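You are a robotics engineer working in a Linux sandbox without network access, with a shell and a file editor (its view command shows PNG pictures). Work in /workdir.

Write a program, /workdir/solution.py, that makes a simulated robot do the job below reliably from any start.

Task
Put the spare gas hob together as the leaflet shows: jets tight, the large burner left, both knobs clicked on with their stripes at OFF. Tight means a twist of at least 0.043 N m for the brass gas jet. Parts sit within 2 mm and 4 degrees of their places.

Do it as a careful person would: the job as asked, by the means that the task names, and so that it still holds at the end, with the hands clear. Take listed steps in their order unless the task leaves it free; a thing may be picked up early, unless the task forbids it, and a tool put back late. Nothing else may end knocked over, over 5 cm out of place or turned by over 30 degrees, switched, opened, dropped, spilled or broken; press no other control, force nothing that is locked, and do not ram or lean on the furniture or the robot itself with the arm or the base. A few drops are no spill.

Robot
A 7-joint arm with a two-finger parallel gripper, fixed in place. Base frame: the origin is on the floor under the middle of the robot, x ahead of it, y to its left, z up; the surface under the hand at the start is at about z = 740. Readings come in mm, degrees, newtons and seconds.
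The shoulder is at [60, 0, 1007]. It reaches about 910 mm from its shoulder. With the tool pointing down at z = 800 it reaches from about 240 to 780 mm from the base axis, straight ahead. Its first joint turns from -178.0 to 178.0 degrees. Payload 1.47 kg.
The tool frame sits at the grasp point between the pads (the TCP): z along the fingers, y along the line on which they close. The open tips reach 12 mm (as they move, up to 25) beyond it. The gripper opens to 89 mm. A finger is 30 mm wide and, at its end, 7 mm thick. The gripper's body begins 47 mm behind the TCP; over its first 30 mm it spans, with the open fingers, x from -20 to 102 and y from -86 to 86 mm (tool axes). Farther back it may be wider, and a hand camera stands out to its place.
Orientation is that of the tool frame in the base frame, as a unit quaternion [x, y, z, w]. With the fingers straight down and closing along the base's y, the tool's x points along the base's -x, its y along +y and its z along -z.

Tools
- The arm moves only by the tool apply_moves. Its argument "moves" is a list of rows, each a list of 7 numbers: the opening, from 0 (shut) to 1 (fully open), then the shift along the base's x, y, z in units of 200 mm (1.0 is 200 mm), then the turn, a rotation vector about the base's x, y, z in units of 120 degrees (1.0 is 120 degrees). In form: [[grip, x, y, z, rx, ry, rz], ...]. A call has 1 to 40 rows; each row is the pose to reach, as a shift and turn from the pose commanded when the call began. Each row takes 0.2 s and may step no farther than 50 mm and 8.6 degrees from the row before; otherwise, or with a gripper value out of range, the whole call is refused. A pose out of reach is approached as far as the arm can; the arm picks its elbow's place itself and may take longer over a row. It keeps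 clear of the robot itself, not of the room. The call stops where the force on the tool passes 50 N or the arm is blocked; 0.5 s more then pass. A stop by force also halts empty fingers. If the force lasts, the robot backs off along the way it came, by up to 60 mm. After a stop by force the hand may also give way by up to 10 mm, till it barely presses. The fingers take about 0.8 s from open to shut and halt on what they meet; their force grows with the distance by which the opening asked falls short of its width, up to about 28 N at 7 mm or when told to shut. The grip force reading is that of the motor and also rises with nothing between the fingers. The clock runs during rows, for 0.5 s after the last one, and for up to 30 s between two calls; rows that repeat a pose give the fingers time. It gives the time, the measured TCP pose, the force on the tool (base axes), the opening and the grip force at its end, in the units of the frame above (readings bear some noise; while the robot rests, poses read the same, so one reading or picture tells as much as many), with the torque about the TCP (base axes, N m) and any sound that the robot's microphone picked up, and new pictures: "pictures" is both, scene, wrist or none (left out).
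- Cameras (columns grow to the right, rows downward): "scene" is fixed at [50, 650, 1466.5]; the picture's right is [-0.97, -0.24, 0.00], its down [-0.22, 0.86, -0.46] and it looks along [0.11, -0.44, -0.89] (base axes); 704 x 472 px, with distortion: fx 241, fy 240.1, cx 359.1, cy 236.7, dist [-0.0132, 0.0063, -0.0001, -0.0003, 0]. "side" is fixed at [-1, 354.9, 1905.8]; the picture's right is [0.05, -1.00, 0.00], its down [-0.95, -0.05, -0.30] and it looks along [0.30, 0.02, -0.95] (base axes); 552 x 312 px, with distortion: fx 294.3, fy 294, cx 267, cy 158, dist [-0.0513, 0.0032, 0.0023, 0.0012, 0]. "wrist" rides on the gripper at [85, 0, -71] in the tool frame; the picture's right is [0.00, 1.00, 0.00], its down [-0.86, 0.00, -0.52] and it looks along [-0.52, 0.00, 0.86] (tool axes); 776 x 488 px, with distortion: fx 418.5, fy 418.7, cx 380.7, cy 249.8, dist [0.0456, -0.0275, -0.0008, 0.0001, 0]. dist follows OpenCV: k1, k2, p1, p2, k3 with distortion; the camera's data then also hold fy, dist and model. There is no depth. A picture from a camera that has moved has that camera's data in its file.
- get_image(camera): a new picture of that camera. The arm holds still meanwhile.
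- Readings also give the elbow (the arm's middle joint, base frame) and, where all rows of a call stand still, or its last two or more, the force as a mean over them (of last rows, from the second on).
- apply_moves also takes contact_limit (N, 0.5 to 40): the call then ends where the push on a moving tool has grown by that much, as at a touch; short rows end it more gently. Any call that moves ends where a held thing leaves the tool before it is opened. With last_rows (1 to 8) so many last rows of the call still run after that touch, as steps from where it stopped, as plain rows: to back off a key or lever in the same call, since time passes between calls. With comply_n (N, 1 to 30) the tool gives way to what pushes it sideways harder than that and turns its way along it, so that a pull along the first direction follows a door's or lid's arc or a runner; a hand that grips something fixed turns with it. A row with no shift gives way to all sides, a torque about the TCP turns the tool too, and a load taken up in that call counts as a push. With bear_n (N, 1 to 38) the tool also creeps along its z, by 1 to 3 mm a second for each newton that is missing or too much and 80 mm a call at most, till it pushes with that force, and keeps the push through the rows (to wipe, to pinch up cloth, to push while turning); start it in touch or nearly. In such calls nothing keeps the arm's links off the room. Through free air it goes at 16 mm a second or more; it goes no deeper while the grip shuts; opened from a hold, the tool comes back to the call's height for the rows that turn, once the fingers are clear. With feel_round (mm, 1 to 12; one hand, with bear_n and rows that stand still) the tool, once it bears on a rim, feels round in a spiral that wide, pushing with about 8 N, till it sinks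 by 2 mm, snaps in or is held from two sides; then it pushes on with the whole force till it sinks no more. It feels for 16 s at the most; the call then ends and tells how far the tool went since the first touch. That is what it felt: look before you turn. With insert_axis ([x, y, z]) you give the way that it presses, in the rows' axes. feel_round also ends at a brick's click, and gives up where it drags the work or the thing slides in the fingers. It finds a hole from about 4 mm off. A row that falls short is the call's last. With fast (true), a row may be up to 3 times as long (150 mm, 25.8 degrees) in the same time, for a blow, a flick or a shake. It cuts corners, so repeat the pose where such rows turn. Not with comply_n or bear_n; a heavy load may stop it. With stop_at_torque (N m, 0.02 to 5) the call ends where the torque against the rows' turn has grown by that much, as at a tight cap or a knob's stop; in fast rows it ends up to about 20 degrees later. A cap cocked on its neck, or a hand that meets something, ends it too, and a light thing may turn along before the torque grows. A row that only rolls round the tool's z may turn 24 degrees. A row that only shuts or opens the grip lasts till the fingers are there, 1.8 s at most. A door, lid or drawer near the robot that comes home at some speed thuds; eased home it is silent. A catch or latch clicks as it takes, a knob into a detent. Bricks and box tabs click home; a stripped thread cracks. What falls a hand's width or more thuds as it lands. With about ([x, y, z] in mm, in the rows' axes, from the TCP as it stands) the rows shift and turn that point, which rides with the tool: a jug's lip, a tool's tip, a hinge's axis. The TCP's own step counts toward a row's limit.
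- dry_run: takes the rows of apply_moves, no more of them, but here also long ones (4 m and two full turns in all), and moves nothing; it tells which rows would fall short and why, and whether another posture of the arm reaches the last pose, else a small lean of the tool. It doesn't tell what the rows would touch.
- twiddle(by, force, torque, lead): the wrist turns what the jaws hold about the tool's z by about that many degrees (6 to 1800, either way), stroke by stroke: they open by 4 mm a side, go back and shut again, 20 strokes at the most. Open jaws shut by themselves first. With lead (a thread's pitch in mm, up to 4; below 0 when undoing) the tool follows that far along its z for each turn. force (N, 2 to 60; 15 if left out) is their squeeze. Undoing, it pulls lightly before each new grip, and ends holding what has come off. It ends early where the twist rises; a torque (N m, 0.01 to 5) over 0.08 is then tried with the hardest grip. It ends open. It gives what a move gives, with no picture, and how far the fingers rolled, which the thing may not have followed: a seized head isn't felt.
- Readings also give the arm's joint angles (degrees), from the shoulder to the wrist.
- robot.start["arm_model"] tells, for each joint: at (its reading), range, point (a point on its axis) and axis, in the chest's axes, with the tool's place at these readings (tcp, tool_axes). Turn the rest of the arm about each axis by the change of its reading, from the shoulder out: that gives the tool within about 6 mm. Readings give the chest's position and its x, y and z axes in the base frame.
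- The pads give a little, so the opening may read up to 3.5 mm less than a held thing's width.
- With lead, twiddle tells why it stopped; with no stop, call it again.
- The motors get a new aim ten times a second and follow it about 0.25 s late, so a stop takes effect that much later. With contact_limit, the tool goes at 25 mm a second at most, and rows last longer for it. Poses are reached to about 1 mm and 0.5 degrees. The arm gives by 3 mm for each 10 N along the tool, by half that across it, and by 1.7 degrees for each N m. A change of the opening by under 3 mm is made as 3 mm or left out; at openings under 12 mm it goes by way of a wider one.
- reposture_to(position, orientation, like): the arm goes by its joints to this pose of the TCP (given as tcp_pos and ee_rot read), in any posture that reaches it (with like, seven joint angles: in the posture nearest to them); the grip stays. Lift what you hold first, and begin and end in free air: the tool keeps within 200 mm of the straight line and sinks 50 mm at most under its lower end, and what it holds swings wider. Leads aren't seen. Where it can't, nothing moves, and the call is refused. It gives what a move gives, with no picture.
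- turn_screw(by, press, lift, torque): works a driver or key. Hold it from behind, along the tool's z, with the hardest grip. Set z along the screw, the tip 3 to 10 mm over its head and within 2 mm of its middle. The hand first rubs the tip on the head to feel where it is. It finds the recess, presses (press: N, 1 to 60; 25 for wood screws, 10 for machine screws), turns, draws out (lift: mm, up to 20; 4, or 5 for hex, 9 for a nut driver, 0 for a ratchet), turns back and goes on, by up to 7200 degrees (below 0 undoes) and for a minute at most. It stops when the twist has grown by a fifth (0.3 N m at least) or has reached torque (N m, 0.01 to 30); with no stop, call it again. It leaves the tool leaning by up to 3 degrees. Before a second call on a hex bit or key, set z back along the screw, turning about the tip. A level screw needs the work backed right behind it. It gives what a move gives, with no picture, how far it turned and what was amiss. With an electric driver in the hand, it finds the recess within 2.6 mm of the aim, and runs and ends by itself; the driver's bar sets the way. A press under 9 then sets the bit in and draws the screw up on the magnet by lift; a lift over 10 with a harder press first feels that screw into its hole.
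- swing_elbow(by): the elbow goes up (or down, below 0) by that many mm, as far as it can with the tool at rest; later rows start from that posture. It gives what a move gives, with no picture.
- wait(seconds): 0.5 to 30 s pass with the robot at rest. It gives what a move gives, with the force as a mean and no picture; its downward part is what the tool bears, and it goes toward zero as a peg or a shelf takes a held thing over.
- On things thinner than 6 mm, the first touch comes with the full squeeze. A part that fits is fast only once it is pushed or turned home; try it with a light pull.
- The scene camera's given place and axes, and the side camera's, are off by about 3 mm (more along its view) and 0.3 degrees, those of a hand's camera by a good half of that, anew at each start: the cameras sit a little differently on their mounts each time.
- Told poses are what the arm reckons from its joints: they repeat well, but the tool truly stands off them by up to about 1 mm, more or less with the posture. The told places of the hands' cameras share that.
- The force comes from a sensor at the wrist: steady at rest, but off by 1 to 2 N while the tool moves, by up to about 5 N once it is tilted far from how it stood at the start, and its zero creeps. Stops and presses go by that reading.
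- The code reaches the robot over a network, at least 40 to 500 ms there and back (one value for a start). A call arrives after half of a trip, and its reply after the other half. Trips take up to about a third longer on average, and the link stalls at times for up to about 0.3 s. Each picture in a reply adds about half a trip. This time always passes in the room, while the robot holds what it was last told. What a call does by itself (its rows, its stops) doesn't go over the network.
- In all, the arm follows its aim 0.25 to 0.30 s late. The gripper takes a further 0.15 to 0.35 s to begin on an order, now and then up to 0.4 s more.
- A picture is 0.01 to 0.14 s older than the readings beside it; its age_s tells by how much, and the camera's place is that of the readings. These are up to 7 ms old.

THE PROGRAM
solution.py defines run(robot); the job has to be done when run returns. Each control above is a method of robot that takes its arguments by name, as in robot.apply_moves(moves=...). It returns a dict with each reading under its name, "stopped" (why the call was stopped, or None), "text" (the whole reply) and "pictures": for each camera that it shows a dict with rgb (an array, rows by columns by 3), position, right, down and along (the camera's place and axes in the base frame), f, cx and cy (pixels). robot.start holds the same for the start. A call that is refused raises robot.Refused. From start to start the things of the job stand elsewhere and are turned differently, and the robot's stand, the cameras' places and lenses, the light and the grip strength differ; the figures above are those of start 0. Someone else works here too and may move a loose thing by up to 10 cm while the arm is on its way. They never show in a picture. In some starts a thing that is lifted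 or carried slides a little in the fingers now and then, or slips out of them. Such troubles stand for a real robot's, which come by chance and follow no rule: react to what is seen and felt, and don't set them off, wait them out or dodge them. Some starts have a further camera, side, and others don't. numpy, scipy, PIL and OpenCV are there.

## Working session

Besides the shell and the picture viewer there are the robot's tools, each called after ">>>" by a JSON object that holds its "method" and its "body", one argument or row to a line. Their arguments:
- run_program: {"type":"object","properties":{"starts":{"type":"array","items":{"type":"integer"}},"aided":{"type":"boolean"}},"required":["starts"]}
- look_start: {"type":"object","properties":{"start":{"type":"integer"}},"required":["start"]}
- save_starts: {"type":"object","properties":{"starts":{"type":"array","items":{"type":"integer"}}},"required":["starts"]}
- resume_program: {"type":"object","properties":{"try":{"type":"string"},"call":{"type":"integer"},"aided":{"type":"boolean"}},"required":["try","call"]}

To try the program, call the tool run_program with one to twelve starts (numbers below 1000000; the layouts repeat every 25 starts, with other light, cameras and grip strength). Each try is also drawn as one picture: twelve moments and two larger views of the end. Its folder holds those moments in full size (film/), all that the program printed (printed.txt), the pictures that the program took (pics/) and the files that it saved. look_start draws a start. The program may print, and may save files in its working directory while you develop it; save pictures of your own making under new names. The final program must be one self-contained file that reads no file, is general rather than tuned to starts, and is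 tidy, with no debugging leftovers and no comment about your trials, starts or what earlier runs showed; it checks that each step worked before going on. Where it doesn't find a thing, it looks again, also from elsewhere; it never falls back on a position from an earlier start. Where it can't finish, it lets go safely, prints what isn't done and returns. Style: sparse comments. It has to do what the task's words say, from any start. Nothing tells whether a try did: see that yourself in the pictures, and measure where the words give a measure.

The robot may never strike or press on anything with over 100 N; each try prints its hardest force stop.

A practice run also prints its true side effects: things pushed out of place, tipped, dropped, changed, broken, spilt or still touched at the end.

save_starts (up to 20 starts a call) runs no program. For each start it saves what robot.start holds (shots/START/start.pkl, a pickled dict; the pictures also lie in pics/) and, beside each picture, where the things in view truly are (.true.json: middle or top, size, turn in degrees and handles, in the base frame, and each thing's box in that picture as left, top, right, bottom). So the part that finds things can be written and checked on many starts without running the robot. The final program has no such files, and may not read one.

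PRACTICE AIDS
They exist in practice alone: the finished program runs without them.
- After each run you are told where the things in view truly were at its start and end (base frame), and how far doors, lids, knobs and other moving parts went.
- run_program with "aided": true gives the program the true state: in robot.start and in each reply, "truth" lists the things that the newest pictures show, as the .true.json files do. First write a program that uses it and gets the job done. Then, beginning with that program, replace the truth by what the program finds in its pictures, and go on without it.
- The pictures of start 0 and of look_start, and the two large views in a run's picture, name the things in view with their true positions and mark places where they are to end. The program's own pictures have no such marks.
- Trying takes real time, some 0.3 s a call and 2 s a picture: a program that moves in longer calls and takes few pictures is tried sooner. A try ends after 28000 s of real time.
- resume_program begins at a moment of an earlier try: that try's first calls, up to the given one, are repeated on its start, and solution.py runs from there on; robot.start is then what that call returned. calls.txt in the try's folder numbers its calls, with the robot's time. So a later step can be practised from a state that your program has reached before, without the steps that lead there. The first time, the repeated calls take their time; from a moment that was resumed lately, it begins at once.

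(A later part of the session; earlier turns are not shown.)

>>> {"method": "run_program", "body": {
  "starts": [61000,62001,63003,64004,65005,66008,67010,68011,69017,70018,71019,72021]
}}

```text
start 61000: the program ran to its end; ended at 1035 s after 490 calls; force stops 0; side effects: none; picture: runs/058_start61000/film.png
truly, at the start (base frame, mm): spare gas hob middle [446.0, 379.0, 770.0], turned -41.0 degrees; mixing tube middle [379.0, 59.0, 753.0], turned 15.0 degrees; steel drip ring middle [503.0, 19.0, 747.0], turned -51.0 degrees; large burner crown middle [747.0, -91.0, 749.0], turned -121.0 degrees; large burner cap middle [595.0, -91.0, 748.0], turned 120.0 degrees; iron pan support middle [729.0, 128.0, 768.0], turned 43.0 degrees; mixing tube middle [237.0, 305.0, 753.0], turned 19.0 degrees; steel drip ring middle [142.0, 535.0, 747.0], turned 25.0 degrees; small burner crown middle [-55.0, 605.0, 749.0], turned -161.0 degrees; small burner cap middle [84.0, 729.0, 748.0], turned 126.0 degrees; iron pan support middle [293.0, 674.0, 768.0], turned 26.0 degrees; brass gas jet middle [376.0, 163.0, 747.0], turned -146.0 degrees; black gas knob middle [419.0, 128.0, 753.0], turned -39.0 degrees; brass gas jet middle [333.0, 189.0, 747.0], turned 119.0 degrees; black gas knob middle [132.0, 337.0, 753.0], turned -11.0 degrees
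truly, at the end (base frame, mm): spare gas hob middle [446.0, 379.0, 770.0], turned -41.0 degrees; mixing tube middle [524.0, 352.0, 803.0], turned 13.0 degrees; steel drip ring middle [523.0, 352.0, 797.0], turned -18.0 degrees; large burner crown middle [391.0, 467.0, 817.0], turned -54.0 degrees; large burner cap middle [391.0, 467.0, 828.0], turned 154.0 degrees; iron pan support middle [524.0, 351.0, 818.0], turned 49.0 degrees; mixing tube middle [392.0, 468.0, 803.0], turned 14.0 degrees; steel drip ring middle [391.0, 467.0, 797.0], turned -2.0 degrees; small burner crown middle [524.0, 351.0, 817.0], turned 134.0 degrees; small burner cap middle [524.0, 350.0, 828.0], turned 74.0 degrees; iron pan support middle [391.0, 467.0, 818.0], turned 49.0 degrees; brass gas jet middle [391.0, 467.0, 799.0], turned 164.0 degrees; black gas knob middle [446.0, 262.0, 805.0], turned -41.0 degrees; black gas knob middle [314.0, 378.0, 805.0], turned -41.0 degrees; gas hob leaflet middle [713.0, 520.0, 873.0], turned -45.0 degrees

start 62001: the program ran to its end; ended at 960 s after 484 calls; force stops 0; side effects: none; picture: runs/058_start62001/film.png
truly, at the start (base frame, mm): spare gas hob middle [424.0, 423.0, 770.0], turned -45.0 degrees; mixing tube middle [257.0, 330.0, 753.0], turned -179.0 degrees; steel drip ring middle [566.0, 147.0, 747.0], turned -39.0 degrees; large burner crown middle [670.0, -53.0, 749.0], turned -146.0 degrees; large burner cap middle [589.0, -1.0, 748.0], turned -32.0 degrees; iron pan support middle [752.0, 221.0, 768.0], turned -32.0 degrees; mixing tube middle [13.0, 651.0, 753.0], turned -105.0 degrees; steel drip ring middle [95.0, 584.0, 747.0], turned -45.0 degrees; small burner crown middle [-58.0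, 665.0, 749.0], turned -144.0 degrees; small burner cap middle [25.0, 486.0, 748.0], turned -44.0 degrees; iron pan support middle [207.0, 728.0, 768.0], turned 13.0 degrees; brass gas jet middle [308.0, 304.0, 747.0], turned 24.0 degrees; black gas knob middle [370.0, 196.0, 753.0], turned 120.0 degrees; brass gas jet middle [432.0, 195.0, 747.0], turned -134.0 degrees; black gas knob middle [139.0, 406.0, 753.0], turned 143.0 degrees
truly, at the end (base frame, mm): spare gas hob middle [424.0, 423.0, 770.0], turned -45.0 degrees; mixing tube middle [500.0, 390.0, 803.0], turned 161.0 degrees; steel drip ring middle [500.0, 389.0, 797.0], turned -15.0 degrees; large burner crown middle [375.0, 513.0, 817.0], turned -82.0 degrees; large burner cap middle [374.0, 513.0, 828.0], turned 27.0 degrees; iron pan support middle [500.0, 389.0, 818.0], turned -45.0 degrees; mixing tube middle [375.0, 514.0, 803.0], turned -142.0 degrees; steel drip ring middle [375.0, 514.0, 797.0], turned -74.0 degrees; small burner crown middle [500.0, 390.0, 817.0], turned 158.0 degrees; small burner cap middle [500.0, 389.0, 828.0], turned -52.0 degrees; iron pan support middle [375.0, 514.0, 818.0], turned -45.0 degrees; brass gas jet middle [375.0, 514.0, 799.0], turned 138.0 degrees; black gas knob middle [417.0, 306.0, 805.0], turned -45.0 degrees; brass gas jet middle [500.0, 390.0, 799.0], turned 119.0 degrees; black gas knob middle [292.0, 430.0, 805.0], turned -45.0 degrees; gas hob leaflet middle [644.0, 639.0, 873.0], turned -47.0 degrees

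start 63003: the program ran to its end; ended at 1025 s after 505 calls; force stops 0; side effects: none; picture: runs/058_start63003/film.png
truly, at the start (base frame, mm): spare gas hob middle [723.0, 84.0, 770.0], turned -86.0 degrees; mixing tube middle [443.0, -69.0, 753.0], turned -12.0 degrees; steel drip ring middle [491.0, -257.0, 747.0], turned 131.0 degrees; large burner crown middle [781.0, -407.0, 749.0], turned -142.0 degrees; large burner cap middle [560.0, -486.0, 748.0], turned -79.0 degrees; iron pan support middle [685.0, -225.0, 768.0], turned -98.0 degrees; mixing tube middle [552.0, 120.0, 753.0], turned 37.0 degrees; steel drip ring middle [552.0, 391.0, 747.0], turned -80.0 degrees; small burner crown middle [591.0, 524.0, 749.0], turned 53.0 degrees; small burner cap middle [503.0, 547.0, 748.0], turned 23.0 degrees; iron pan support middle [736.0, 446.0, 768.0], turned 80.0 degrees; brass gas jet middle [501.0, -41.0, 747.0], turned 94.0 degrees; black gas knob middle [538.0, -95.0, 753.0], turned -77.0 degrees; brass gas jet middle [508.0, 49.0, 747.0], turned -141.0 degrees; black gas knob middle [504.0, 227.0, 753.0], turned -4.0 degrees
truly, at the end (base frame, mm): spare gas hob middle [723.0, 84.0, 770.0], turned -86.0 degrees; mixing tube middle [759.0, 10.0, 803.0], turned 72.0 degrees; steel drip ring middle [758.0, 10.0, 797.0], turned 161.0 degrees; large burner crown middle [746.0, 185.0, 817.0], turned -103.0 degrees; large burner cap middle [745.0, 186.0, 828.0], turned -35.0 degrees; iron pan support middle [759.0, 10.0, 818.0], turned -86.0 degrees; mixing tube middle [747.0, 185.0, 803.0], turned 32.0 degrees; steel drip ring middle [746.0, 186.0, 797.0], turned -131.0 degrees; small burner crown middle [759.0,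 10.0, 817.0], turned 12.0 degrees; small burner cap middle [759.0, 10.0, 828.0], turned -11.0 degrees; iron pan support middle [747.0, 186.0, 818.0], turned 4.0 degrees; black gas knob middle [641.0, 2.0, 805.0], turned -86.0 degrees; black gas knob middle [628.0, 177.0, 805.0], turned -86.0 degrees; gas hob leaflet middle [1010.0, 53.0, 873.0], turned -92.0 degrees
stopped in row 2: the held thing left the tool; the commanded pose is now the measured one; trying again

start 64004: the program ran to its end; ended at 1477 s after 718 calls; force stops 0; side effects: none; picture: runs/058_start64004/film.png
truly, at the start (base frame, mm): spare gas hob middle [449.0, 476.0, 770.0], turned -45.0 degrees; mixing tube middle [439.0, 242.0, 753.0], turned -6.0 degrees; steel drip ring middle [555.0, 162.0, 747.0], turned -40.0 degrees; large burner crown middle [723.0, 45.0, 749.0], turned -127.0 degrees; large burner cap middle [612.0, 56.0, 748.0], turned -39.0 degrees; iron pan support middle [693.0, 269.0, 768.0], turned 117.0 degrees; mixing tube middle [256.0, 447.0, 753.0], turned 45.0 degrees; steel drip ring middle [177.0, 655.0, 747.0], turned -31.0 degrees; small burner crown middle [-56.0, 711.0, 749.0], turned -87.0 degrees; small burner cap middle [91.0, 774.0, 748.0], turned -173.0 degrees; iron pan support middle [260.0, 820.0, 768.0], turned -39.0 degrees; brass gas jet middle [308.0, 335.0, 747.0], turned -144.0 degrees; black gas knob middle [402.0, 197.0, 753.0], turned 137.0 degrees; brass gas jet middle [316.0, 392.0, 747.0], turned -161.0 degrees; black gas knob middle [197.0, 469.0, 753.0], turned 95.0 degrees
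truly, at the end (base frame, mm): spare gas hob middle [449.0, 476.0, 770.0], turned -45.0 degrees; mixing tube middle [526.0, 443.0, 803.0], turned -1.0 degrees; steel drip ring middle [525.0, 443.0, 797.0], turned -14.0 degrees; large burner crown middle [400.0, 567.0, 817.0], turned -87.0 degrees; large burner cap middle [400.0, 567.0, 828.0], turned 33.0 degrees; iron pan support middle [526.0, 443.0, 818.0], turned 135.0 degrees; mixing tube middle [401.0, 568.0, 803.0], turned 63.0 degrees; steel drip ring middle [400.0, 567.0, 797.0], turned -52.0 degrees; small burner crown middle [526.0, 443.0, 817.0], turned -151.0 degrees; small burner cap middle [525.0, 443.0, 828.0], turned 143.0 degrees; iron pan support middle [401.0, 567.0, 818.0], turned -45.0 degrees; brass gas jet middle [525.0, 443.0, 799.0], turned 119.0 degrees; black gas knob middle [442.0, 359.0, 805.0], turned -45.0 degrees; brass gas jet middle [400.0, 567.0, 799.0], turned 156.0 degrees; black gas knob middle [317.0, 483.0, 805.0], turned -45.0 degrees; gas hob leaflet middle [657.0, 662.0, 873.0], turned -47.0 degrees
the mixing tube is no longer where it was; trying again
the large cap does not find its seat; trying again
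stopped in row 1: the held thing left the tool; the commanded pose is now the measured one; trying again
the small cap does not find its seat; trying again
stopped in row 2: the held thing left the tool; the commanded pose is now the measured one; trying again

start 65005: the program ran to its end; ended at 962 s after 494 calls; force stops 0; side effects: none; picture: runs/058_start65005/film.png
truly, at the start (base frame, mm): spare gas hob middle [536.0, 422.0, 770.0], turned -43.0 degrees; mixing tube middle [423.0, 285.0, 753.0], turned -63.0 degrees; steel drip ring middle [591.0, 72.0, 747.0], turned 124.0 degrees; large burner crown middle [707.0, -45.0, 749.0], turned 173.0 degrees; large burner cap middle [722.0, 152.0, 748.0], turned 124.0 degrees; iron pan support middle [816.0, 266.0, 768.0], turned -51.0 degrees; mixing tube middle [467.0, 123.0, 753.0], turned 74.0 degrees; steel drip ring middle [169.0, 502.0, 747.0], turned 129.0 degrees; small burner crown middle [217.0, 748.0, 749.0], turned -169.0 degrees; small burner cap middle [177.0, 678.0, 748.0], turned 45.0 degrees; iron pan support middle [324.0, 642.0, 768.0], turned -45.0 degrees; brass gas jet middle [355.0, 258.0, 747.0], turned -143.0 degrees; black gas knob middle [530.0, 168.0, 753.0], turned 104.0 degrees; brass gas jet middle [415.0, 160.0, 747.0], turned -156.0 degrees; black gas knob middle [272.0, 403.0, 753.0], turned -144.0 degrees
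truly, at the end (base frame, mm): spare gas hob middle [536.0, 422.0, 770.0], turned -43.0 degrees; mixing tube middle [485.0, 512.0, 803.0], turned -51.0 degrees; steel drip ring middle [612.0, 392.0, 797.0], turned 151.0 degrees; large burner crown middle [484.0, 512.0, 817.0], turned -132.0 degrees; large burner cap middle [484.0, 512.0, 828.0], turned 161.0 degrees; iron pan support middle [613.0, 392.0, 818.0], turned -43.0 degrees; mixing tube middle [613.0, 392.0, 803.0], turned 56.0 degrees; steel drip ring middle [485.0, 512.0, 797.0], turned 100.0 degrees; small burner crown middle [613.0, 392.0, 817.0], turned 146.0 degrees; small burner cap middle [613.0, 391.0, 828.0], turned 0.0 degrees; iron pan support middle [484.0, 513.0, 818.0], turned -43.0 degrees; black gas knob middle [532.0, 306.0, 805.0], turned -43.0 degrees; black gas knob middle [403.0, 426.0, 805.0], turned -43.0 degrees; gas hob leaflet middle [668.0, 678.0, 873.0], turned -48.0 degrees

start 66008: the program ran to its end; ended at 911 s after 472 calls; force stops 0; side effects: none; picture: runs/058_start66008/film.png
truly, at the start (base frame, mm): spare gas hob middle [449.0, 419.0, 770.0], turned -47.0 degrees; mixing tube middle [361.0, 255.0, 753.0], turned 17.0 degrees; steel drip ring middle [584.0, 139.0, 747.0], turned -60.0 degrees; large burner crown middle [731.0, 65.0, 749.0], turned 53.0 degrees; large burner cap middle [611.0, -35.0, 748.0], turned 117.0 degrees; iron pan support middle [799.0, 280.0, 768.0], turned -178.0 degrees; mixing tube middle [262.0, 273.0, 753.0], turned 167.0 degrees; steel drip ring middle [136.0, 507.0, 747.0], turned -40.0 degrees; small burner crown middle [47.0, 619.0, 749.0], turned 95.0 degrees; small burner cap middle [94.0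, 782.0, 748.0], turned 17.0 degrees; iron pan support middle [247.0, 699.0, 768.0], turned 180.0 degrees; brass gas jet middle [374.0, 195.0, 747.0], turned 94.0 degrees; black gas knob middle [414.0, 163.0, 753.0], turned -73.0 degrees; brass gas jet middle [407.0, 230.0, 747.0], turned -35.0 degrees; black gas knob middle [191.0, 423.0, 753.0], turned -140.0 degrees
truly, at the end (base frame, mm): spare gas hob middle [449.0, 419.0, 770.0], turned -47.0 degrees; mixing tube middle [523.0, 383.0, 803.0], turned 15.0 degrees; steel drip ring middle [523.0, 383.0, 797.0], turned -33.0 degrees; large burner crown middle [403.0, 512.0, 817.0], turned 103.0 degrees; large burner cap middle [403.0, 512.0, 828.0], turned 162.0 degrees; iron pan support middle [523.0, 382.0, 818.0], turned -137.0 degrees; mixing tube middle [404.0, 512.0, 803.0], turned -171.0 degrees; steel drip ring middle [403.0, 512.0, 797.0], turned -66.0 degrees; small burner crown middle [523.0, 383.0, 817.0], turned 43.0 degrees; small burner cap middle [522.0, 383.0, 828.0], turned -31.0 degrees; iron pan support middle [403.0, 512.0, 818.0], turned 133.0 degrees; black gas knob middle [437.0, 302.0, 805.0], turned -47.0 degrees; black gas knob middle [317.0, 431.0, 805.0], turned -48.0 degrees; gas hob leaflet middle [640.0, 610.0, 873.0], turned -49.0 degrees

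start 67010: the program ran to its end; ended at 973 s after 498 calls; force stops 0; side effects: none; picture: runs/058_start67010/film.png
truly, at the start (base frame, mm): spare gas hob middle [479.0, -387.0, 770.0], turned -135.0 degrees; mixing tube middle [258.0, -543.0, 753.0], turned -123.0 degrees; steel drip ring middle [143.0, -453.0, 747.0], turned 111.0 degrees; large burner crown middle [179.0, -781.0, 749.0], turned 135.0 degrees; large burner cap middle [15.0, -619.0, 748.0], turned 61.0 degrees; iron pan support middle [312.0, -696.0, 768.0], turned -32.0 degrees; mixing tube middle [705.0, -254.0, 753.0], turned -5.0 degrees; steel drip ring middle [552.0, -58.0, 747.0], turned -135.0 degrees; small burner crown middle [637.0, 13.0, 749.0], turned -168.0 degrees; small burner cap middle [696.0, 125.0, 748.0], turned 150.0 degrees; iron pan support middle [792.0, -118.0, 768.0], turned -17.0 degrees; brass gas jet middle [225.0, -279.0, 747.0], turned 1.0 degrees; black gas knob middle [266.0, -359.0, 753.0], turned -158.0 degrees; brass gas jet middle [315.0, -295.0, 747.0], turned -63.0 degrees; black gas knob middle [343.0, -230.0, 753.0], turned 41.0 degrees
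truly, at the end (base frame, mm): spare gas hob middle [479.0, -387.0, 770.0], turned -135.0 degrees; mixing tube middle [570.0, -339.0, 803.0], turned -90.0 degrees; steel drip ring middle [445.0, -463.0, 797.0], turned 140.0 degrees; large burner crown middle [570.0, -339.0, 817.0], turned 180.0 degrees; large burner cap middle [570.0, -338.0, 828.0], turned 122.0 degrees; iron pan support middle [445.0, -463.0, 818.0], turned -45.0 degrees; mixing tube middle [445.0, -463.0, 803.0], turned -34.0 degrees; steel drip ring middle [570.0, -339.0, 797.0], turned -163.0 degrees; small burner crown middle [446.0, -462.0, 817.0], turned 147.0 degrees; small burner cap middle [445.0, -462.0, 828.0], turned 104.0 degrees; iron pan support middle [570.0, -339.0, 818.0], turned -45.0 degrees; black gas knob middle [362.0, -379.0, 805.0], turned -135.0 degrees; black gas knob middle [487.0, -255.0, 805.0], turned -136.0 degrees; gas hob leaflet middle [696.0, -581.0, 873.0], turned -139.0 degrees
the jet is no longer where it was; trying again

start 68011: the program ran to its end; ended at 1184 s after 604 calls; force stops 0; side effects: none; picture: runs/058_start68011/film.png
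truly, at the start (base frame, mm): spare gas hob middle [631.0, 76.0, 770.0], turned -96.0 degrees; mixing tube middle [436.0, -135.0, 753.0], turned 45.0 degrees; steel drip ring middle [482.0, -248.0, 747.0], turned -74.0 degrees; large burner crown middle [533.0, -392.0, 749.0], turned 147.0 degrees; large burner cap middle [404.0, -397.0, 748.0], turned -64.0 degrees; iron pan support middle [763.0, -270.0, 768.0], turned -77.0 degrees; mixing tube middle [511.0, 329.0, 753.0], turned -87.0 degrees; steel drip ring middle [510.0, 426.0, 747.0], turned 90.0 degrees; small burner crown middle [509.0, 555.0, 749.0], turned 14.0 degrees; small burner cap middle [408.0, 615.0, 748.0], turned -151.0 degrees; iron pan support middle [747.0, 488.0, 768.0], turned -40.0 degrees; brass gas jet middle [432.0, 243.0, 747.0], turned -73.0 degrees; black gas knob middle [390.0, 11.0, 753.0], turned 47.0 degrees; brass gas jet middle [463.0, 125.0, 747.0], turned 140.0 degrees; black gas knob middle [433.0, 321.0, 753.0], turned 137.0 degrees
truly, at the end (base frame, mm): spare gas hob middle [631.0, 76.0, 770.0], turned -96.0 degrees; mixing tube middle [653.0, -4.0, 803.0], turned 60.0 degrees; steel drip ring middle [652.0, -4.0, 797.0], turned -42.0 degrees; large burner crown middle [672.0, 170.0, 817.0], turned -156.0 degrees; large burner cap middle [671.0, 170.0, 828.0], turned -4.0 degrees; iron pan support middle [652.0, -4.0, 818.0], turned -96.0 degrees; mixing tube middle [672.0, 171.0, 803.0], turned -105.0 degrees; steel drip ring middle [671.0, 171.0, 797.0], turned 62.0 degrees; small burner crown middle [653.0, -4.0, 817.0], turned -41.0 degrees; small burner cap middle [652.0, -4.0, 828.0], turned 148.0 degrees; iron pan support middle [672.0, 171.0, 818.0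], turned -96.0 degrees; black gas knob middle [535.0, 9.0, 805.0], turned -96.0 degrees; black gas knob middle [554.0, 184.0, 805.0], turned -96.0 degrees; gas hob leaflet middle [910.0, 98.0, 873.0], turned -90.0 degrees
the drip ring has slid in the fingers; trying again
the drip ring is no longer where it was; trying again
stopped in row 1: the held thing left the tool; the commanded pose is now the measured one; trying again

start 69017: the program ran to its end; ended at 971 s after 497 calls; force stops 0; side effects: none; picture: runs/058_start69017/film.png
truly, at the start (base frame, mm): spare gas hob middle [561.0, 11.0, 770.0], turned -91.0 degrees; mixing tube middle [398.0, -107.0, 753.0], turned -16.0 degrees; steel drip ring middle [379.0, -293.0, 747.0], turned -88.0 degrees; large burner crown middle [635.0, -442.0, 749.0], turned 124.0 degrees; large burner cap middle [436.0, -467.0, 748.0], turned -113.0 degrees; iron pan support middle [588.0, -293.0, 768.0], turned -95.0 degrees; mixing tube middle [374.0, 192.0, 753.0], turned -19.0 degrees; steel drip ring middle [444.0, 336.0, 747.0], turned -33.0 degrees; small burner crown middle [498.0, 471.0, 749.0], turned 35.0 degrees; small burner cap middle [382.0, 512.0, 748.0], turned -76.0 degrees; iron pan support middle [641.0, 320.0, 768.0], turned -4.0 degrees; brass gas jet middle [309.0, 26.0, 747.0], turned -161.0 degrees; black gas knob middle [394.0, -164.0, 753.0], turned -95.0 degrees; brass gas jet middle [356.0, -44.0, 747.0], turned 49.0 degrees; black gas knob middle [395.0, 107.0, 753.0], turned 88.0 degrees
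truly, at the end (base frame, mm): spare gas hob middle [561.0, 11.0, 770.0], turned -91.0 degrees; mixing tube middle [591.0, -67.0, 803.0], turned -5.0 degrees; steel drip ring middle [591.0, -67.0, 797.0], turned -52.0 degrees; large burner crown middle [593.0, 109.0, 817.0], turned 174.0 degrees; large burner cap middle [592.0, 109.0, 828.0], turned -50.0 degrees; iron pan support middle [590.0, -67.0, 818.0], turned -91.0 degrees; mixing tube middle [592.0, 109.0, 803.0], turned -36.0 degrees; steel drip ring middle [592.0, 109.0, 797.0], turned -61.0 degrees; small burner crown middle [591.0, -67.0, 817.0], turned -19.0 degrees; small burner cap middle [591.0, -67.0, 828.0], turned -141.0 degrees; iron pan support middle [592.0, 109.0, 818.0], turned -1.0 degrees; brass gas jet middle [592.0, 109.0, 799.0], turned 91.0 degrees; black gas knob middle [473.0, -65.0, 805.0], turned -91.0 degrees; brass gas jet middle [591.0, -67.0, 799.0], turned 101.0 degrees; black gas knob middle [474.0, 111.0, 805.0], turned -91.0 degrees; gas hob leaflet middle [841.0, -86.0, 873.0], turned -85.0 degrees

start 70018: the program ran to its end; ended at 957 s after 516 calls; force stops 0; side effects: none; picture: runs/058_start70018/film.png
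truly, at the start (base frame, mm): spare gas hob middle [543.0, 109.0, 770.0], turned -90.0 degrees; mixing tube middle [390.0, -132.0, 753.0], turned 7.0 degrees; steel drip ring middle [495.0, -233.0, 747.0], turned -85.0 degrees; large burner crown middle [530.0, -382.0, 749.0], turned -153.0 degrees; large burner cap middle [337.0, -303.0, 748.0], turned -66.0 degrees; iron pan support middle [675.0, -279.0, 768.0], turned 77.0 degrees; mixing tube middle [366.0, 287.0, 753.0], turned 170.0 degrees; steel drip ring middle [391.0, 416.0, 747.0], turned -117.0 degrees; small burner crown middle [361.0, 631.0, 749.0], turned -7.0 degrees; small burner cap middle [520.0, 572.0, 748.0], turned -4.0 degrees; iron pan support middle [597.0, 429.0, 768.0], turned -11.0 degrees; brass gas jet middle [383.0, 17.0, 747.0], turned -125.0 degrees; black gas knob middle [355.0, 69.0, 753.0], turned 164.0 degrees; brass gas jet middle [307.0, 91.0, 747.0], turned -124.0 degrees; black gas knob middle [340.0, 218.0, 753.0], turned 128.0 degrees
truly, at the end (base frame, mm): spare gas hob middle [543.0, 109.0, 770.0], turned -90.0 degrees; mixing tube middle [574.0, 32.0, 803.0], turned 30.0 degrees; steel drip ring middle [573.0, 32.0, 797.0], turned -54.0 degrees; large burner crown middle [573.0, 207.0, 817.0], turned -93.0 degrees; large burner cap middle [573.0, 207.0, 828.0], turned -42.0 degrees; iron pan support middle [572.0, 32.0, 818.0], turned 90.0 degrees; mixing tube middle [574.0, 208.0, 803.0], turned 147.0 degrees; steel drip ring middle [574.0, 208.0, 797.0], turned -147.0 degrees; small burner crown middle [574.0, 31.0, 817.0], turned -68.0 degrees; small burner cap middle [573.0, 31.0, 828.0], turned -52.0 degrees; iron pan support middle [573.0, 208.0, 818.0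], turned -90.0 degrees; brass gas jet middle [573.0, 32.0, 799.0], turned 71.0 degrees; black gas knob middle [455.0, 32.0, 805.0], turned -90.0 degrees; brass gas jet middle [573.0, 208.0, 799.0], turned 90.0 degrees; black gas knob middle [455.0, 208.0, 805.0], turned -90.0 degrees; gas hob leaflet middle [836.0, 174.0, 873.0], turned -88.0 degrees

start 71019: the program ran to its end; ended at 984 s after 485 calls; force stops 0; side effects: none; picture: runs/058_start71019/film.png
truly, at the start (base frame, mm): spare gas hob middle [443.0, 421.0, 770.0], turned -49.0 degrees; mixing tube middle [347.0, 215.0, 753.0], turned -156.0 degrees; steel drip ring middle [503.0, 90.0, 747.0], turned 134.0 degrees; large burner crown middle [807.0, -22.0, 749.0], turned -166.0 degrees; large burner cap middle [647.0, 24.0, 748.0], turned 120.0 degrees; iron pan support middle [758.0, 138.0, 768.0], turned 41.0 degrees; mixing tube middle [246.0, 300.0, 753.0], turned 110.0 degrees; steel drip ring middle [96.0, 497.0, 747.0], turned -45.0 degrees; small burner crown middle [29.0, 625.0, 749.0], turned -173.0 degrees; small burner cap middle [47.0, 756.0, 748.0], turned -54.0 degrees; iron pan support middle [242.0, 667.0, 768.0], turned -19.0 degrees; brass gas jet middle [383.0, 112.0, 747.0], turned -15.0 degrees; black gas knob middle [393.0, 178.0, 753.0], turned -10.0 degrees; brass gas jet middle [306.0, 321.0, 747.0], turned 98.0 degrees; black gas knob middle [196.0, 382.0, 753.0], turned 1.0 degrees
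truly, at the end (base frame, mm): spare gas hob middle [443.0, 421.0, 770.0], turned -49.0 degrees; mixing tube middle [517.0, 383.0, 803.0], turned -154.0 degrees; steel drip ring middle [517.0, 383.0, 797.0], turned 163.0 degrees; large burner crown middle [401.0, 515.0, 817.0], turned -120.0 degrees; large burner cap middle [401.0, 514.0, 828.0], turned 175.0 degrees; iron pan support middle [517.0, 383.0, 818.0], turned 41.0 degrees; mixing tube middle [402.0, 515.0, 803.0], turned 105.0 degrees; steel drip ring middle [401.0, 516.0, 797.0], turned -75.0 degrees; small burner crown middle [517.0, 383.0, 817.0], turned 136.0 degrees; small burner cap middle [517.0, 382.0, 828.0], turned -105.0 degrees; iron pan support middle [401.0, 515.0, 818.0], turned -49.0 degrees; black gas knob middle [428.0, 305.0, 805.0], turned -49.0 degrees; black gas knob middle [312.0, 437.0, 805.0], turned -49.0 degrees; gas hob leaflet middle [702.0, 584.0, 873.0], turned -43.0 degrees

start 72021: the program ran to its end; ended at 937 s after 498 calls; force stops 0; side effects: none; picture: runs/058_start72021/film.png
truly, at the start (base frame, mm): spare gas hob middle [461.0, 398.0, 770.0], turned -44.0 degrees; mixing tube middle [319.0, 267.0, 753.0], turned -44.0 degrees; steel drip ring middle [553.0, 113.0, 747.0], turned -47.0 degrees; large burner crown middle [744.0, 2.0, 749.0], turned -124.0 degrees; large burner cap middle [657.0, 46.0, 748.0], turned -125.0 degrees; iron pan support middle [778.0, 275.0, 768.0], turned 60.0 degrees; mixing tube middle [149.0, 517.0, 753.0], turned -55.0 degrees; steel drip ring middle [16.0, 540.0, 747.0], turned 129.0 degrees; small burner crown middle [139.0, 595.0, 749.0], turned -117.0 degrees; small burner cap middle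 [114.0, 757.0, 748.0], turned 93.0 degrees; iron pan support middle [280.0, 656.0, 768.0], turned -28.0 degrees; brass gas jet middle [400.0, 157.0, 747.0], turned 2.0 degrees; black gas knob middle [323.0, 198.0, 753.0], turned -62.0 degrees; brass gas jet middle [251.0, 365.0, 747.0], turned 21.0 degrees; black gas knob middle [195.0, 409.0, 753.0], turned -55.0 degrees
truly, at the end (base frame, mm): spare gas hob middle [461.0, 398.0, 770.0], turned -44.0 degrees; mixing tube middle [538.0, 366.0, 803.0], turned -51.0 degrees; steel drip ring middle [537.0, 366.0, 797.0], turned -22.0 degrees; large burner crown middle [411.0, 489.0, 817.0], turned -66.0 degrees; large burner cap middle [410.0, 489.0, 828.0], turned -75.0 degrees; iron pan support middle [537.0, 365.0, 818.0], turned 46.0 degrees; mixing tube middle [411.0, 489.0, 803.0], turned -93.0 degrees; steel drip ring middle [411.0, 488.0, 797.0], turned 88.0 degrees; small burner crown middle [538.0, 365.0, 817.0], turned -162.0 degrees; small burner cap middle [537.0, 365.0, 828.0], turned 48.0 degrees; iron pan support middle [411.0, 488.0, 818.0], turned -44.0 degrees; black gas knob middle [455.0, 281.0, 805.0], turned -44.0 degrees; brass gas jet middle [411.0, 488.0, 799.0], turned 145.0 degrees; black gas knob middle [328.0, 404.0, 805.0], turned -44.0 degrees; gas hob leaflet middle [644.0, 623.0, 873.0], turned -42.0 degrees
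the small crown has slid in the fingers; trying again
```

```bash
cd /workdir && cmp solution.py cand058.py && echo same && ls | head -100 && cat end041.py
```

```text
same
__pycache__
ba.py
bak1
bak2
bak3
bak4
bak5
bak6
base.py
before_tidy.py
brief.sh
cal0.pkl
caldata.pkl
cand034.py
cand036.py
cand058.py
ctx.sh
e1.py
e2.py
e_stand.py
end036.py
end041.py
endchk.py
ev.sh
faces.pkl
fix1.pkl
fix10.pkl
fix13.pkl
fix3.pkl
good029.py
good036.py
hobtrack.py
jlib.py
lay.py
lay2.py
lib.py
m.png
m2.png
mk.sh
names.py
o1.txt
o2.txt
pics
probe_c.py
probe_play.py
runs
shots
skins.pkl
solution.py
src
start0
stats.py
strays.pkl
t1.py
t10.py
t11.py
t12.py
t13.py
t14.py
t15.py
t16.py
t17.py
t18.py
t19.py
t2.py
t20.py
t21.py
t22.py
t23.py
t24.py
t25.py
t26.py
t27.py
t28.py
t29.py
t3.py
t30.py
t31.py
t32.py
t33.py
t4.py
t5.py
t6.py
t7.py
t8.py
t9.py
tol.py
u1.py
u10.py
u11.py
u12.py
u13.py
u14.py
u2.py
u3.py
u4.py
u5.py
u6.py
u7.py
import numpy as np
# start: hob(x,y,yaw), then name,x,y,z,yaw
D={37000:((446,379,-41),"t 523 352 803;r 524 352 797;LC 391 467 817;Lc 391 467 828;s 524 352 818 49;t 390 467 803;r 390 468 797;SC 523 352 817;Sc 522 351 828;s 390 467 818 49;k 446 263 805 -41;k 313 378 805 -41"),
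38001:((424,423,-45),"t 499 390 803;r 499 392 797;LC 375 515 817;Lc 375 515 828;s 500 390 818 -45;t 375 514 803;r 376 515 797;SC 500 390 817;Sc 500 390 828;s 374 514 818 -45;k 417 306 805 -45;k 292 430 805 -45"),
39002:((526,422,-45),"t 602 389 803;r 602 389 797;LC 477 513 817;Lc 477 513 828;s 603 389 818 -45;t 477 513 803;r 477 512 797;SC 602 389 817;Sc 602 389 828;s 476 513 818 -45;k 519 305 805 -45;k 394 429 805 -45"),
40003:((723,84,-86),"t 759 10 803;r 758 10 797;LC 747 185 817;Lc 747 185 828;s 758 10 818 -86;t 747 185 803;r 746 186 797;SC 758 9 817;Sc 758 9 828;s 746 185 818 4;k 641 2 805 -87;k 628 177 805 -86"),
41004:((449,476,-45),"t 526 443 803;r 526 443 797;LC 400 565 817;Lc 401 565 828;s 525 444 818 135;t 400 566 803;r 400 567 797;SC 526 443 817;Sc 525 443 828;s 399 567 818 -45;j 525 443 799;k 442 359 805 -45;j 400 567 799;k 317 483 805 -45"),
42005:((536,422,-43),"t 484 513 803;r 612 390 797;LC 484 512 817;Lc 484 512 828;s 613 392 818 -43;t 612 391 803;r 485 513 797;SC 612 392 817;Sc 612 392 828;s 483 512 818 -43;k 532 306 805 -43;k 403 426 805 -43"),
43006:((507,448,-45),"t 583 416 803;r 583 416 797;LC 458 540 817;Lc 458 541 828;s 583 416 818 -45;t 458 540 803;r 459 541 797;SC 583 416 817;Sc 583 416 828;s 458 540 818 -45;j 583 416 799;k 500 332 805 -44;j 458 539 799;k 375 456 805 -45"),
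44007:((664,-50,-92),"t 698 47 803;r 692 -130 797;LC 698 47 817;Lc 698 48 828;s 692 -129 818 -92;t 692 -129 803;r 697 47 797;SC 693 -128 817;Sc 693 -128 828;s 697 47 818 -2;k 574 -125 805 -91;k 579 51 805 -91"),
45008:((449,419,-47),"t 523 383 803;r 523 382 797;LC 403 511 817;Lc 404 512 828;s 524 383 818 -137;t 404 511 803;r 404 511 797;SC 523 383 817;Sc 524 383 828;s 403 512 818 133;j 523 383 799;k 437 303 805 -47;j 403 512 799;k 317 431 805 -47"),
46009:((649,87,-95),"t 673 8 803;r 673 8 797;LC 687 184 817;Lc 687 184 828;s 673 8 818 85;t 687 183 803;r 687 183 797;SC 673 8 817;Sc 673 8 828;s 686 183 818 -95;k 555 17 805 -95;k 569 193 805 -94"),
47017:((561,11,-91),"t 591 -67 803;r 591 -67 797;LC 593 109 817;Lc 594 110 828;s 591 -66 818 -91;t 593 109 803;r 592 108 797;SC 591 -66 817;Sc 591 -66 828;s 592 110 818 -1;j 592 109 799;k 473 -65 805 -91;j 591 -67 799;k 474 111 805 -91"),
48023:((522,-20,-89),"t 554 -96 803;r 554 -96 797;LC 551 80 817;Lc 551 80 828;s 553 -96 818 91;t 550 80 803;r 550 80 797;SC 553 -96 817;Sc 553 -96 828;s 550 80 818 -89;j 553 -96 799;k 435 -99 805 -89;j 550 80 799;k 432 77 805 -89")}
Z=dict(t=803,r=797,LC=817,SC=817,Lc=828,Sc=828,s=818,k=805,j=799)
for st,(h,s) in D.items():
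    a=np.radians(h[2]);R=np.array([[np.cos(a),-np.sin(a)],[np.sin(a),np.cos(a)]])
    P=[(q.split()[0],list(map(float,q.split()[1:]))) for q in s.split(';')]
    W=[];X=[]
    for n,v in P:
        x,y=(np.array(v[:2])-h[:2])@R-[-11.2,30.9]
        want=np.array((-88 if n[0]=='L' else 88 if n[0]=='S' else 88*np.sign(x),-118 if n=='k' else 0))
        W.append(want);X.append((x,y))
    W=np.array(W);X=np.array(X)
    from scipy.optimize import least_squares
    def f(p):
        c,s_=np.cos(p[2]),np.sin(p[2]);return (W@np.array([[c,s_],[-s_,c]])+p[:2]-X)
    fixed=[i for i,(n,_) in enumerate(P) if n in 'jks']
    p=least_squares(lambda p:f(p)[fixed].ravel(),[0,0,0]).x
    e=np.hypot(*f(p).T);i=e.argmax()
    dy=[(v[3]-h[2]+45)%90-45 if n=='s' else (v[3]-h[2]+180)%360-180 for n,v in P if n in 'sk']
    print(st,len(P),'worst',P[i][0],round(e[i],1),[(P[j][0],round(e[j],1)) for j in np.argsort(-e)[1:3]],'z ok',all(v[2]==Z[n] for n,v in P),'yaw',max(map(abs,dy)),'frame',np.round(p[:2],1))
```

```bash
cd /workdir && ls -d */ | head -50; find . -maxdepth 2 -name "*058*" | head -30
```

```text
__pycache__/
bak1/
bak2/
bak3/
bak4/
bak5/
bak6/
pics/
runs/
shots/
src/
start0/
./cand058.py
./runs/058_start70018
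./runs/058_start71019
./runs/058_start66008
./runs/058_start63003
./runs/058_start64004
./runs/058_start68011
./runs/058_start72021
./runs/058_start67010
./runs/058_start61000
./runs/058_start62001
./runs/058_start69017
./runs/058_start65005
```

```bash
cd /workdir && ls runs/058_start61000 runs/058_start61000/film; for d in runs/058_*; do echo "== $d"; cat $d/printed.txt | tail -15; done
```

```text
runs/058_start61000:
calls.txt
film
film.png
pics
printed.txt
solution.py

runs/058_start61000/film:
00_0s.png
01_24s.png
02_66s.png
03_90s.png
04_114s.png
05_225s.png
06_287s.png
07_459s.png
08_574s.png
09_708s.png
10_968s.png
11_1035s.png
== runs/058_start61000
== runs/058_start62001
== runs/058_start63003
stopped in row 2: the held thing left the tool; the commanded pose is now the measured one; trying again
== runs/058_start64004
the mixing tube is no longer where it was; trying again
the large cap does not find its seat; trying again
stopped in row 1: the held thing left the tool; the commanded pose is now the measured one; trying again
the small cap does not find its seat; trying again
stopped in row 2: the held thing left the tool; the commanded pose is now the measured one; trying again
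== runs/058_start65005
== runs/058_start66008
== runs/058_start67010
the jet is no longer where it was; trying again
== runs/058_start68011
the drip ring has slid in the fingers; trying again
the drip ring is no longer where it was; trying again
stopped in row 1: the held thing left the tool; the commanded pose is now the measured one; trying again
== runs/058_start69017
== runs/058_start70018
== runs/058_start71019
== runs/058_start72021
the small crown has slid in the fingers; trying again
```

```bash
cd /workdir && cat endchk.py | head -50
```

```text
import sys,glob,pickle,numpy as np
Z={'brass gas jet':799,'mixing tube':803,'steel drip ring':797,'large burner crown':817,'small burner crown':817,'large burner cap':828,'small burner cap':828,'iron pan support':818,'black gas knob':805}
for d in sorted(glob.glob(f'runs/{sys.argv[1]}*')):
    T=pickle.load(open(sorted(glob.glob(d+'/v*.pkl'))[-1],'rb'))['T']
    h=[t for t in T if t['name']=='spare gas hob'][0]; a=np.radians(h['yaw']); R=np.array([[np.cos(a),-np.sin(a)],[np.sin(a),np.cos(a)]])
    jets=[np.array(t['centre'][:2]) for t in T if t['name']=='mixing tube']
    o=np.mean(jets,0) if len(jets)==2 else np.array(h['centre'][:2])+R@[-11.2,30.9]
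    out=[];n=0;worst=0
    for t in T:
        if t['name'] in Z:
            n+=1; x,y=(np.array(t['centre'][:2])-o)@R
            want=(-88 if 'large' in t['name'] else 88 if 'small' in t['name'] else 88*np.sign(x), -118 if 'knob' in t['name'] else 0)
            e=np.hypot(x-want[0],y-want[1]); dy=(t['yaw']-h['yaw']+45)%90-45 if 'support' in t['name'] else (t['yaw']-h['yaw']+180)%360-180 if 'knob' in t['name'] else 0
            worst=max(worst,e)
            if e>2.4 or abs(t['centre'][2]-Z[t['name']])>1.1 or t['tilt']>2 or abs(dy)>3: out.append((t['name'],round(e,1),t['centre'][2],t['tilt'],dy))
    print(d,n,'parts, worst',round(worst,1),out or 'ok')
```

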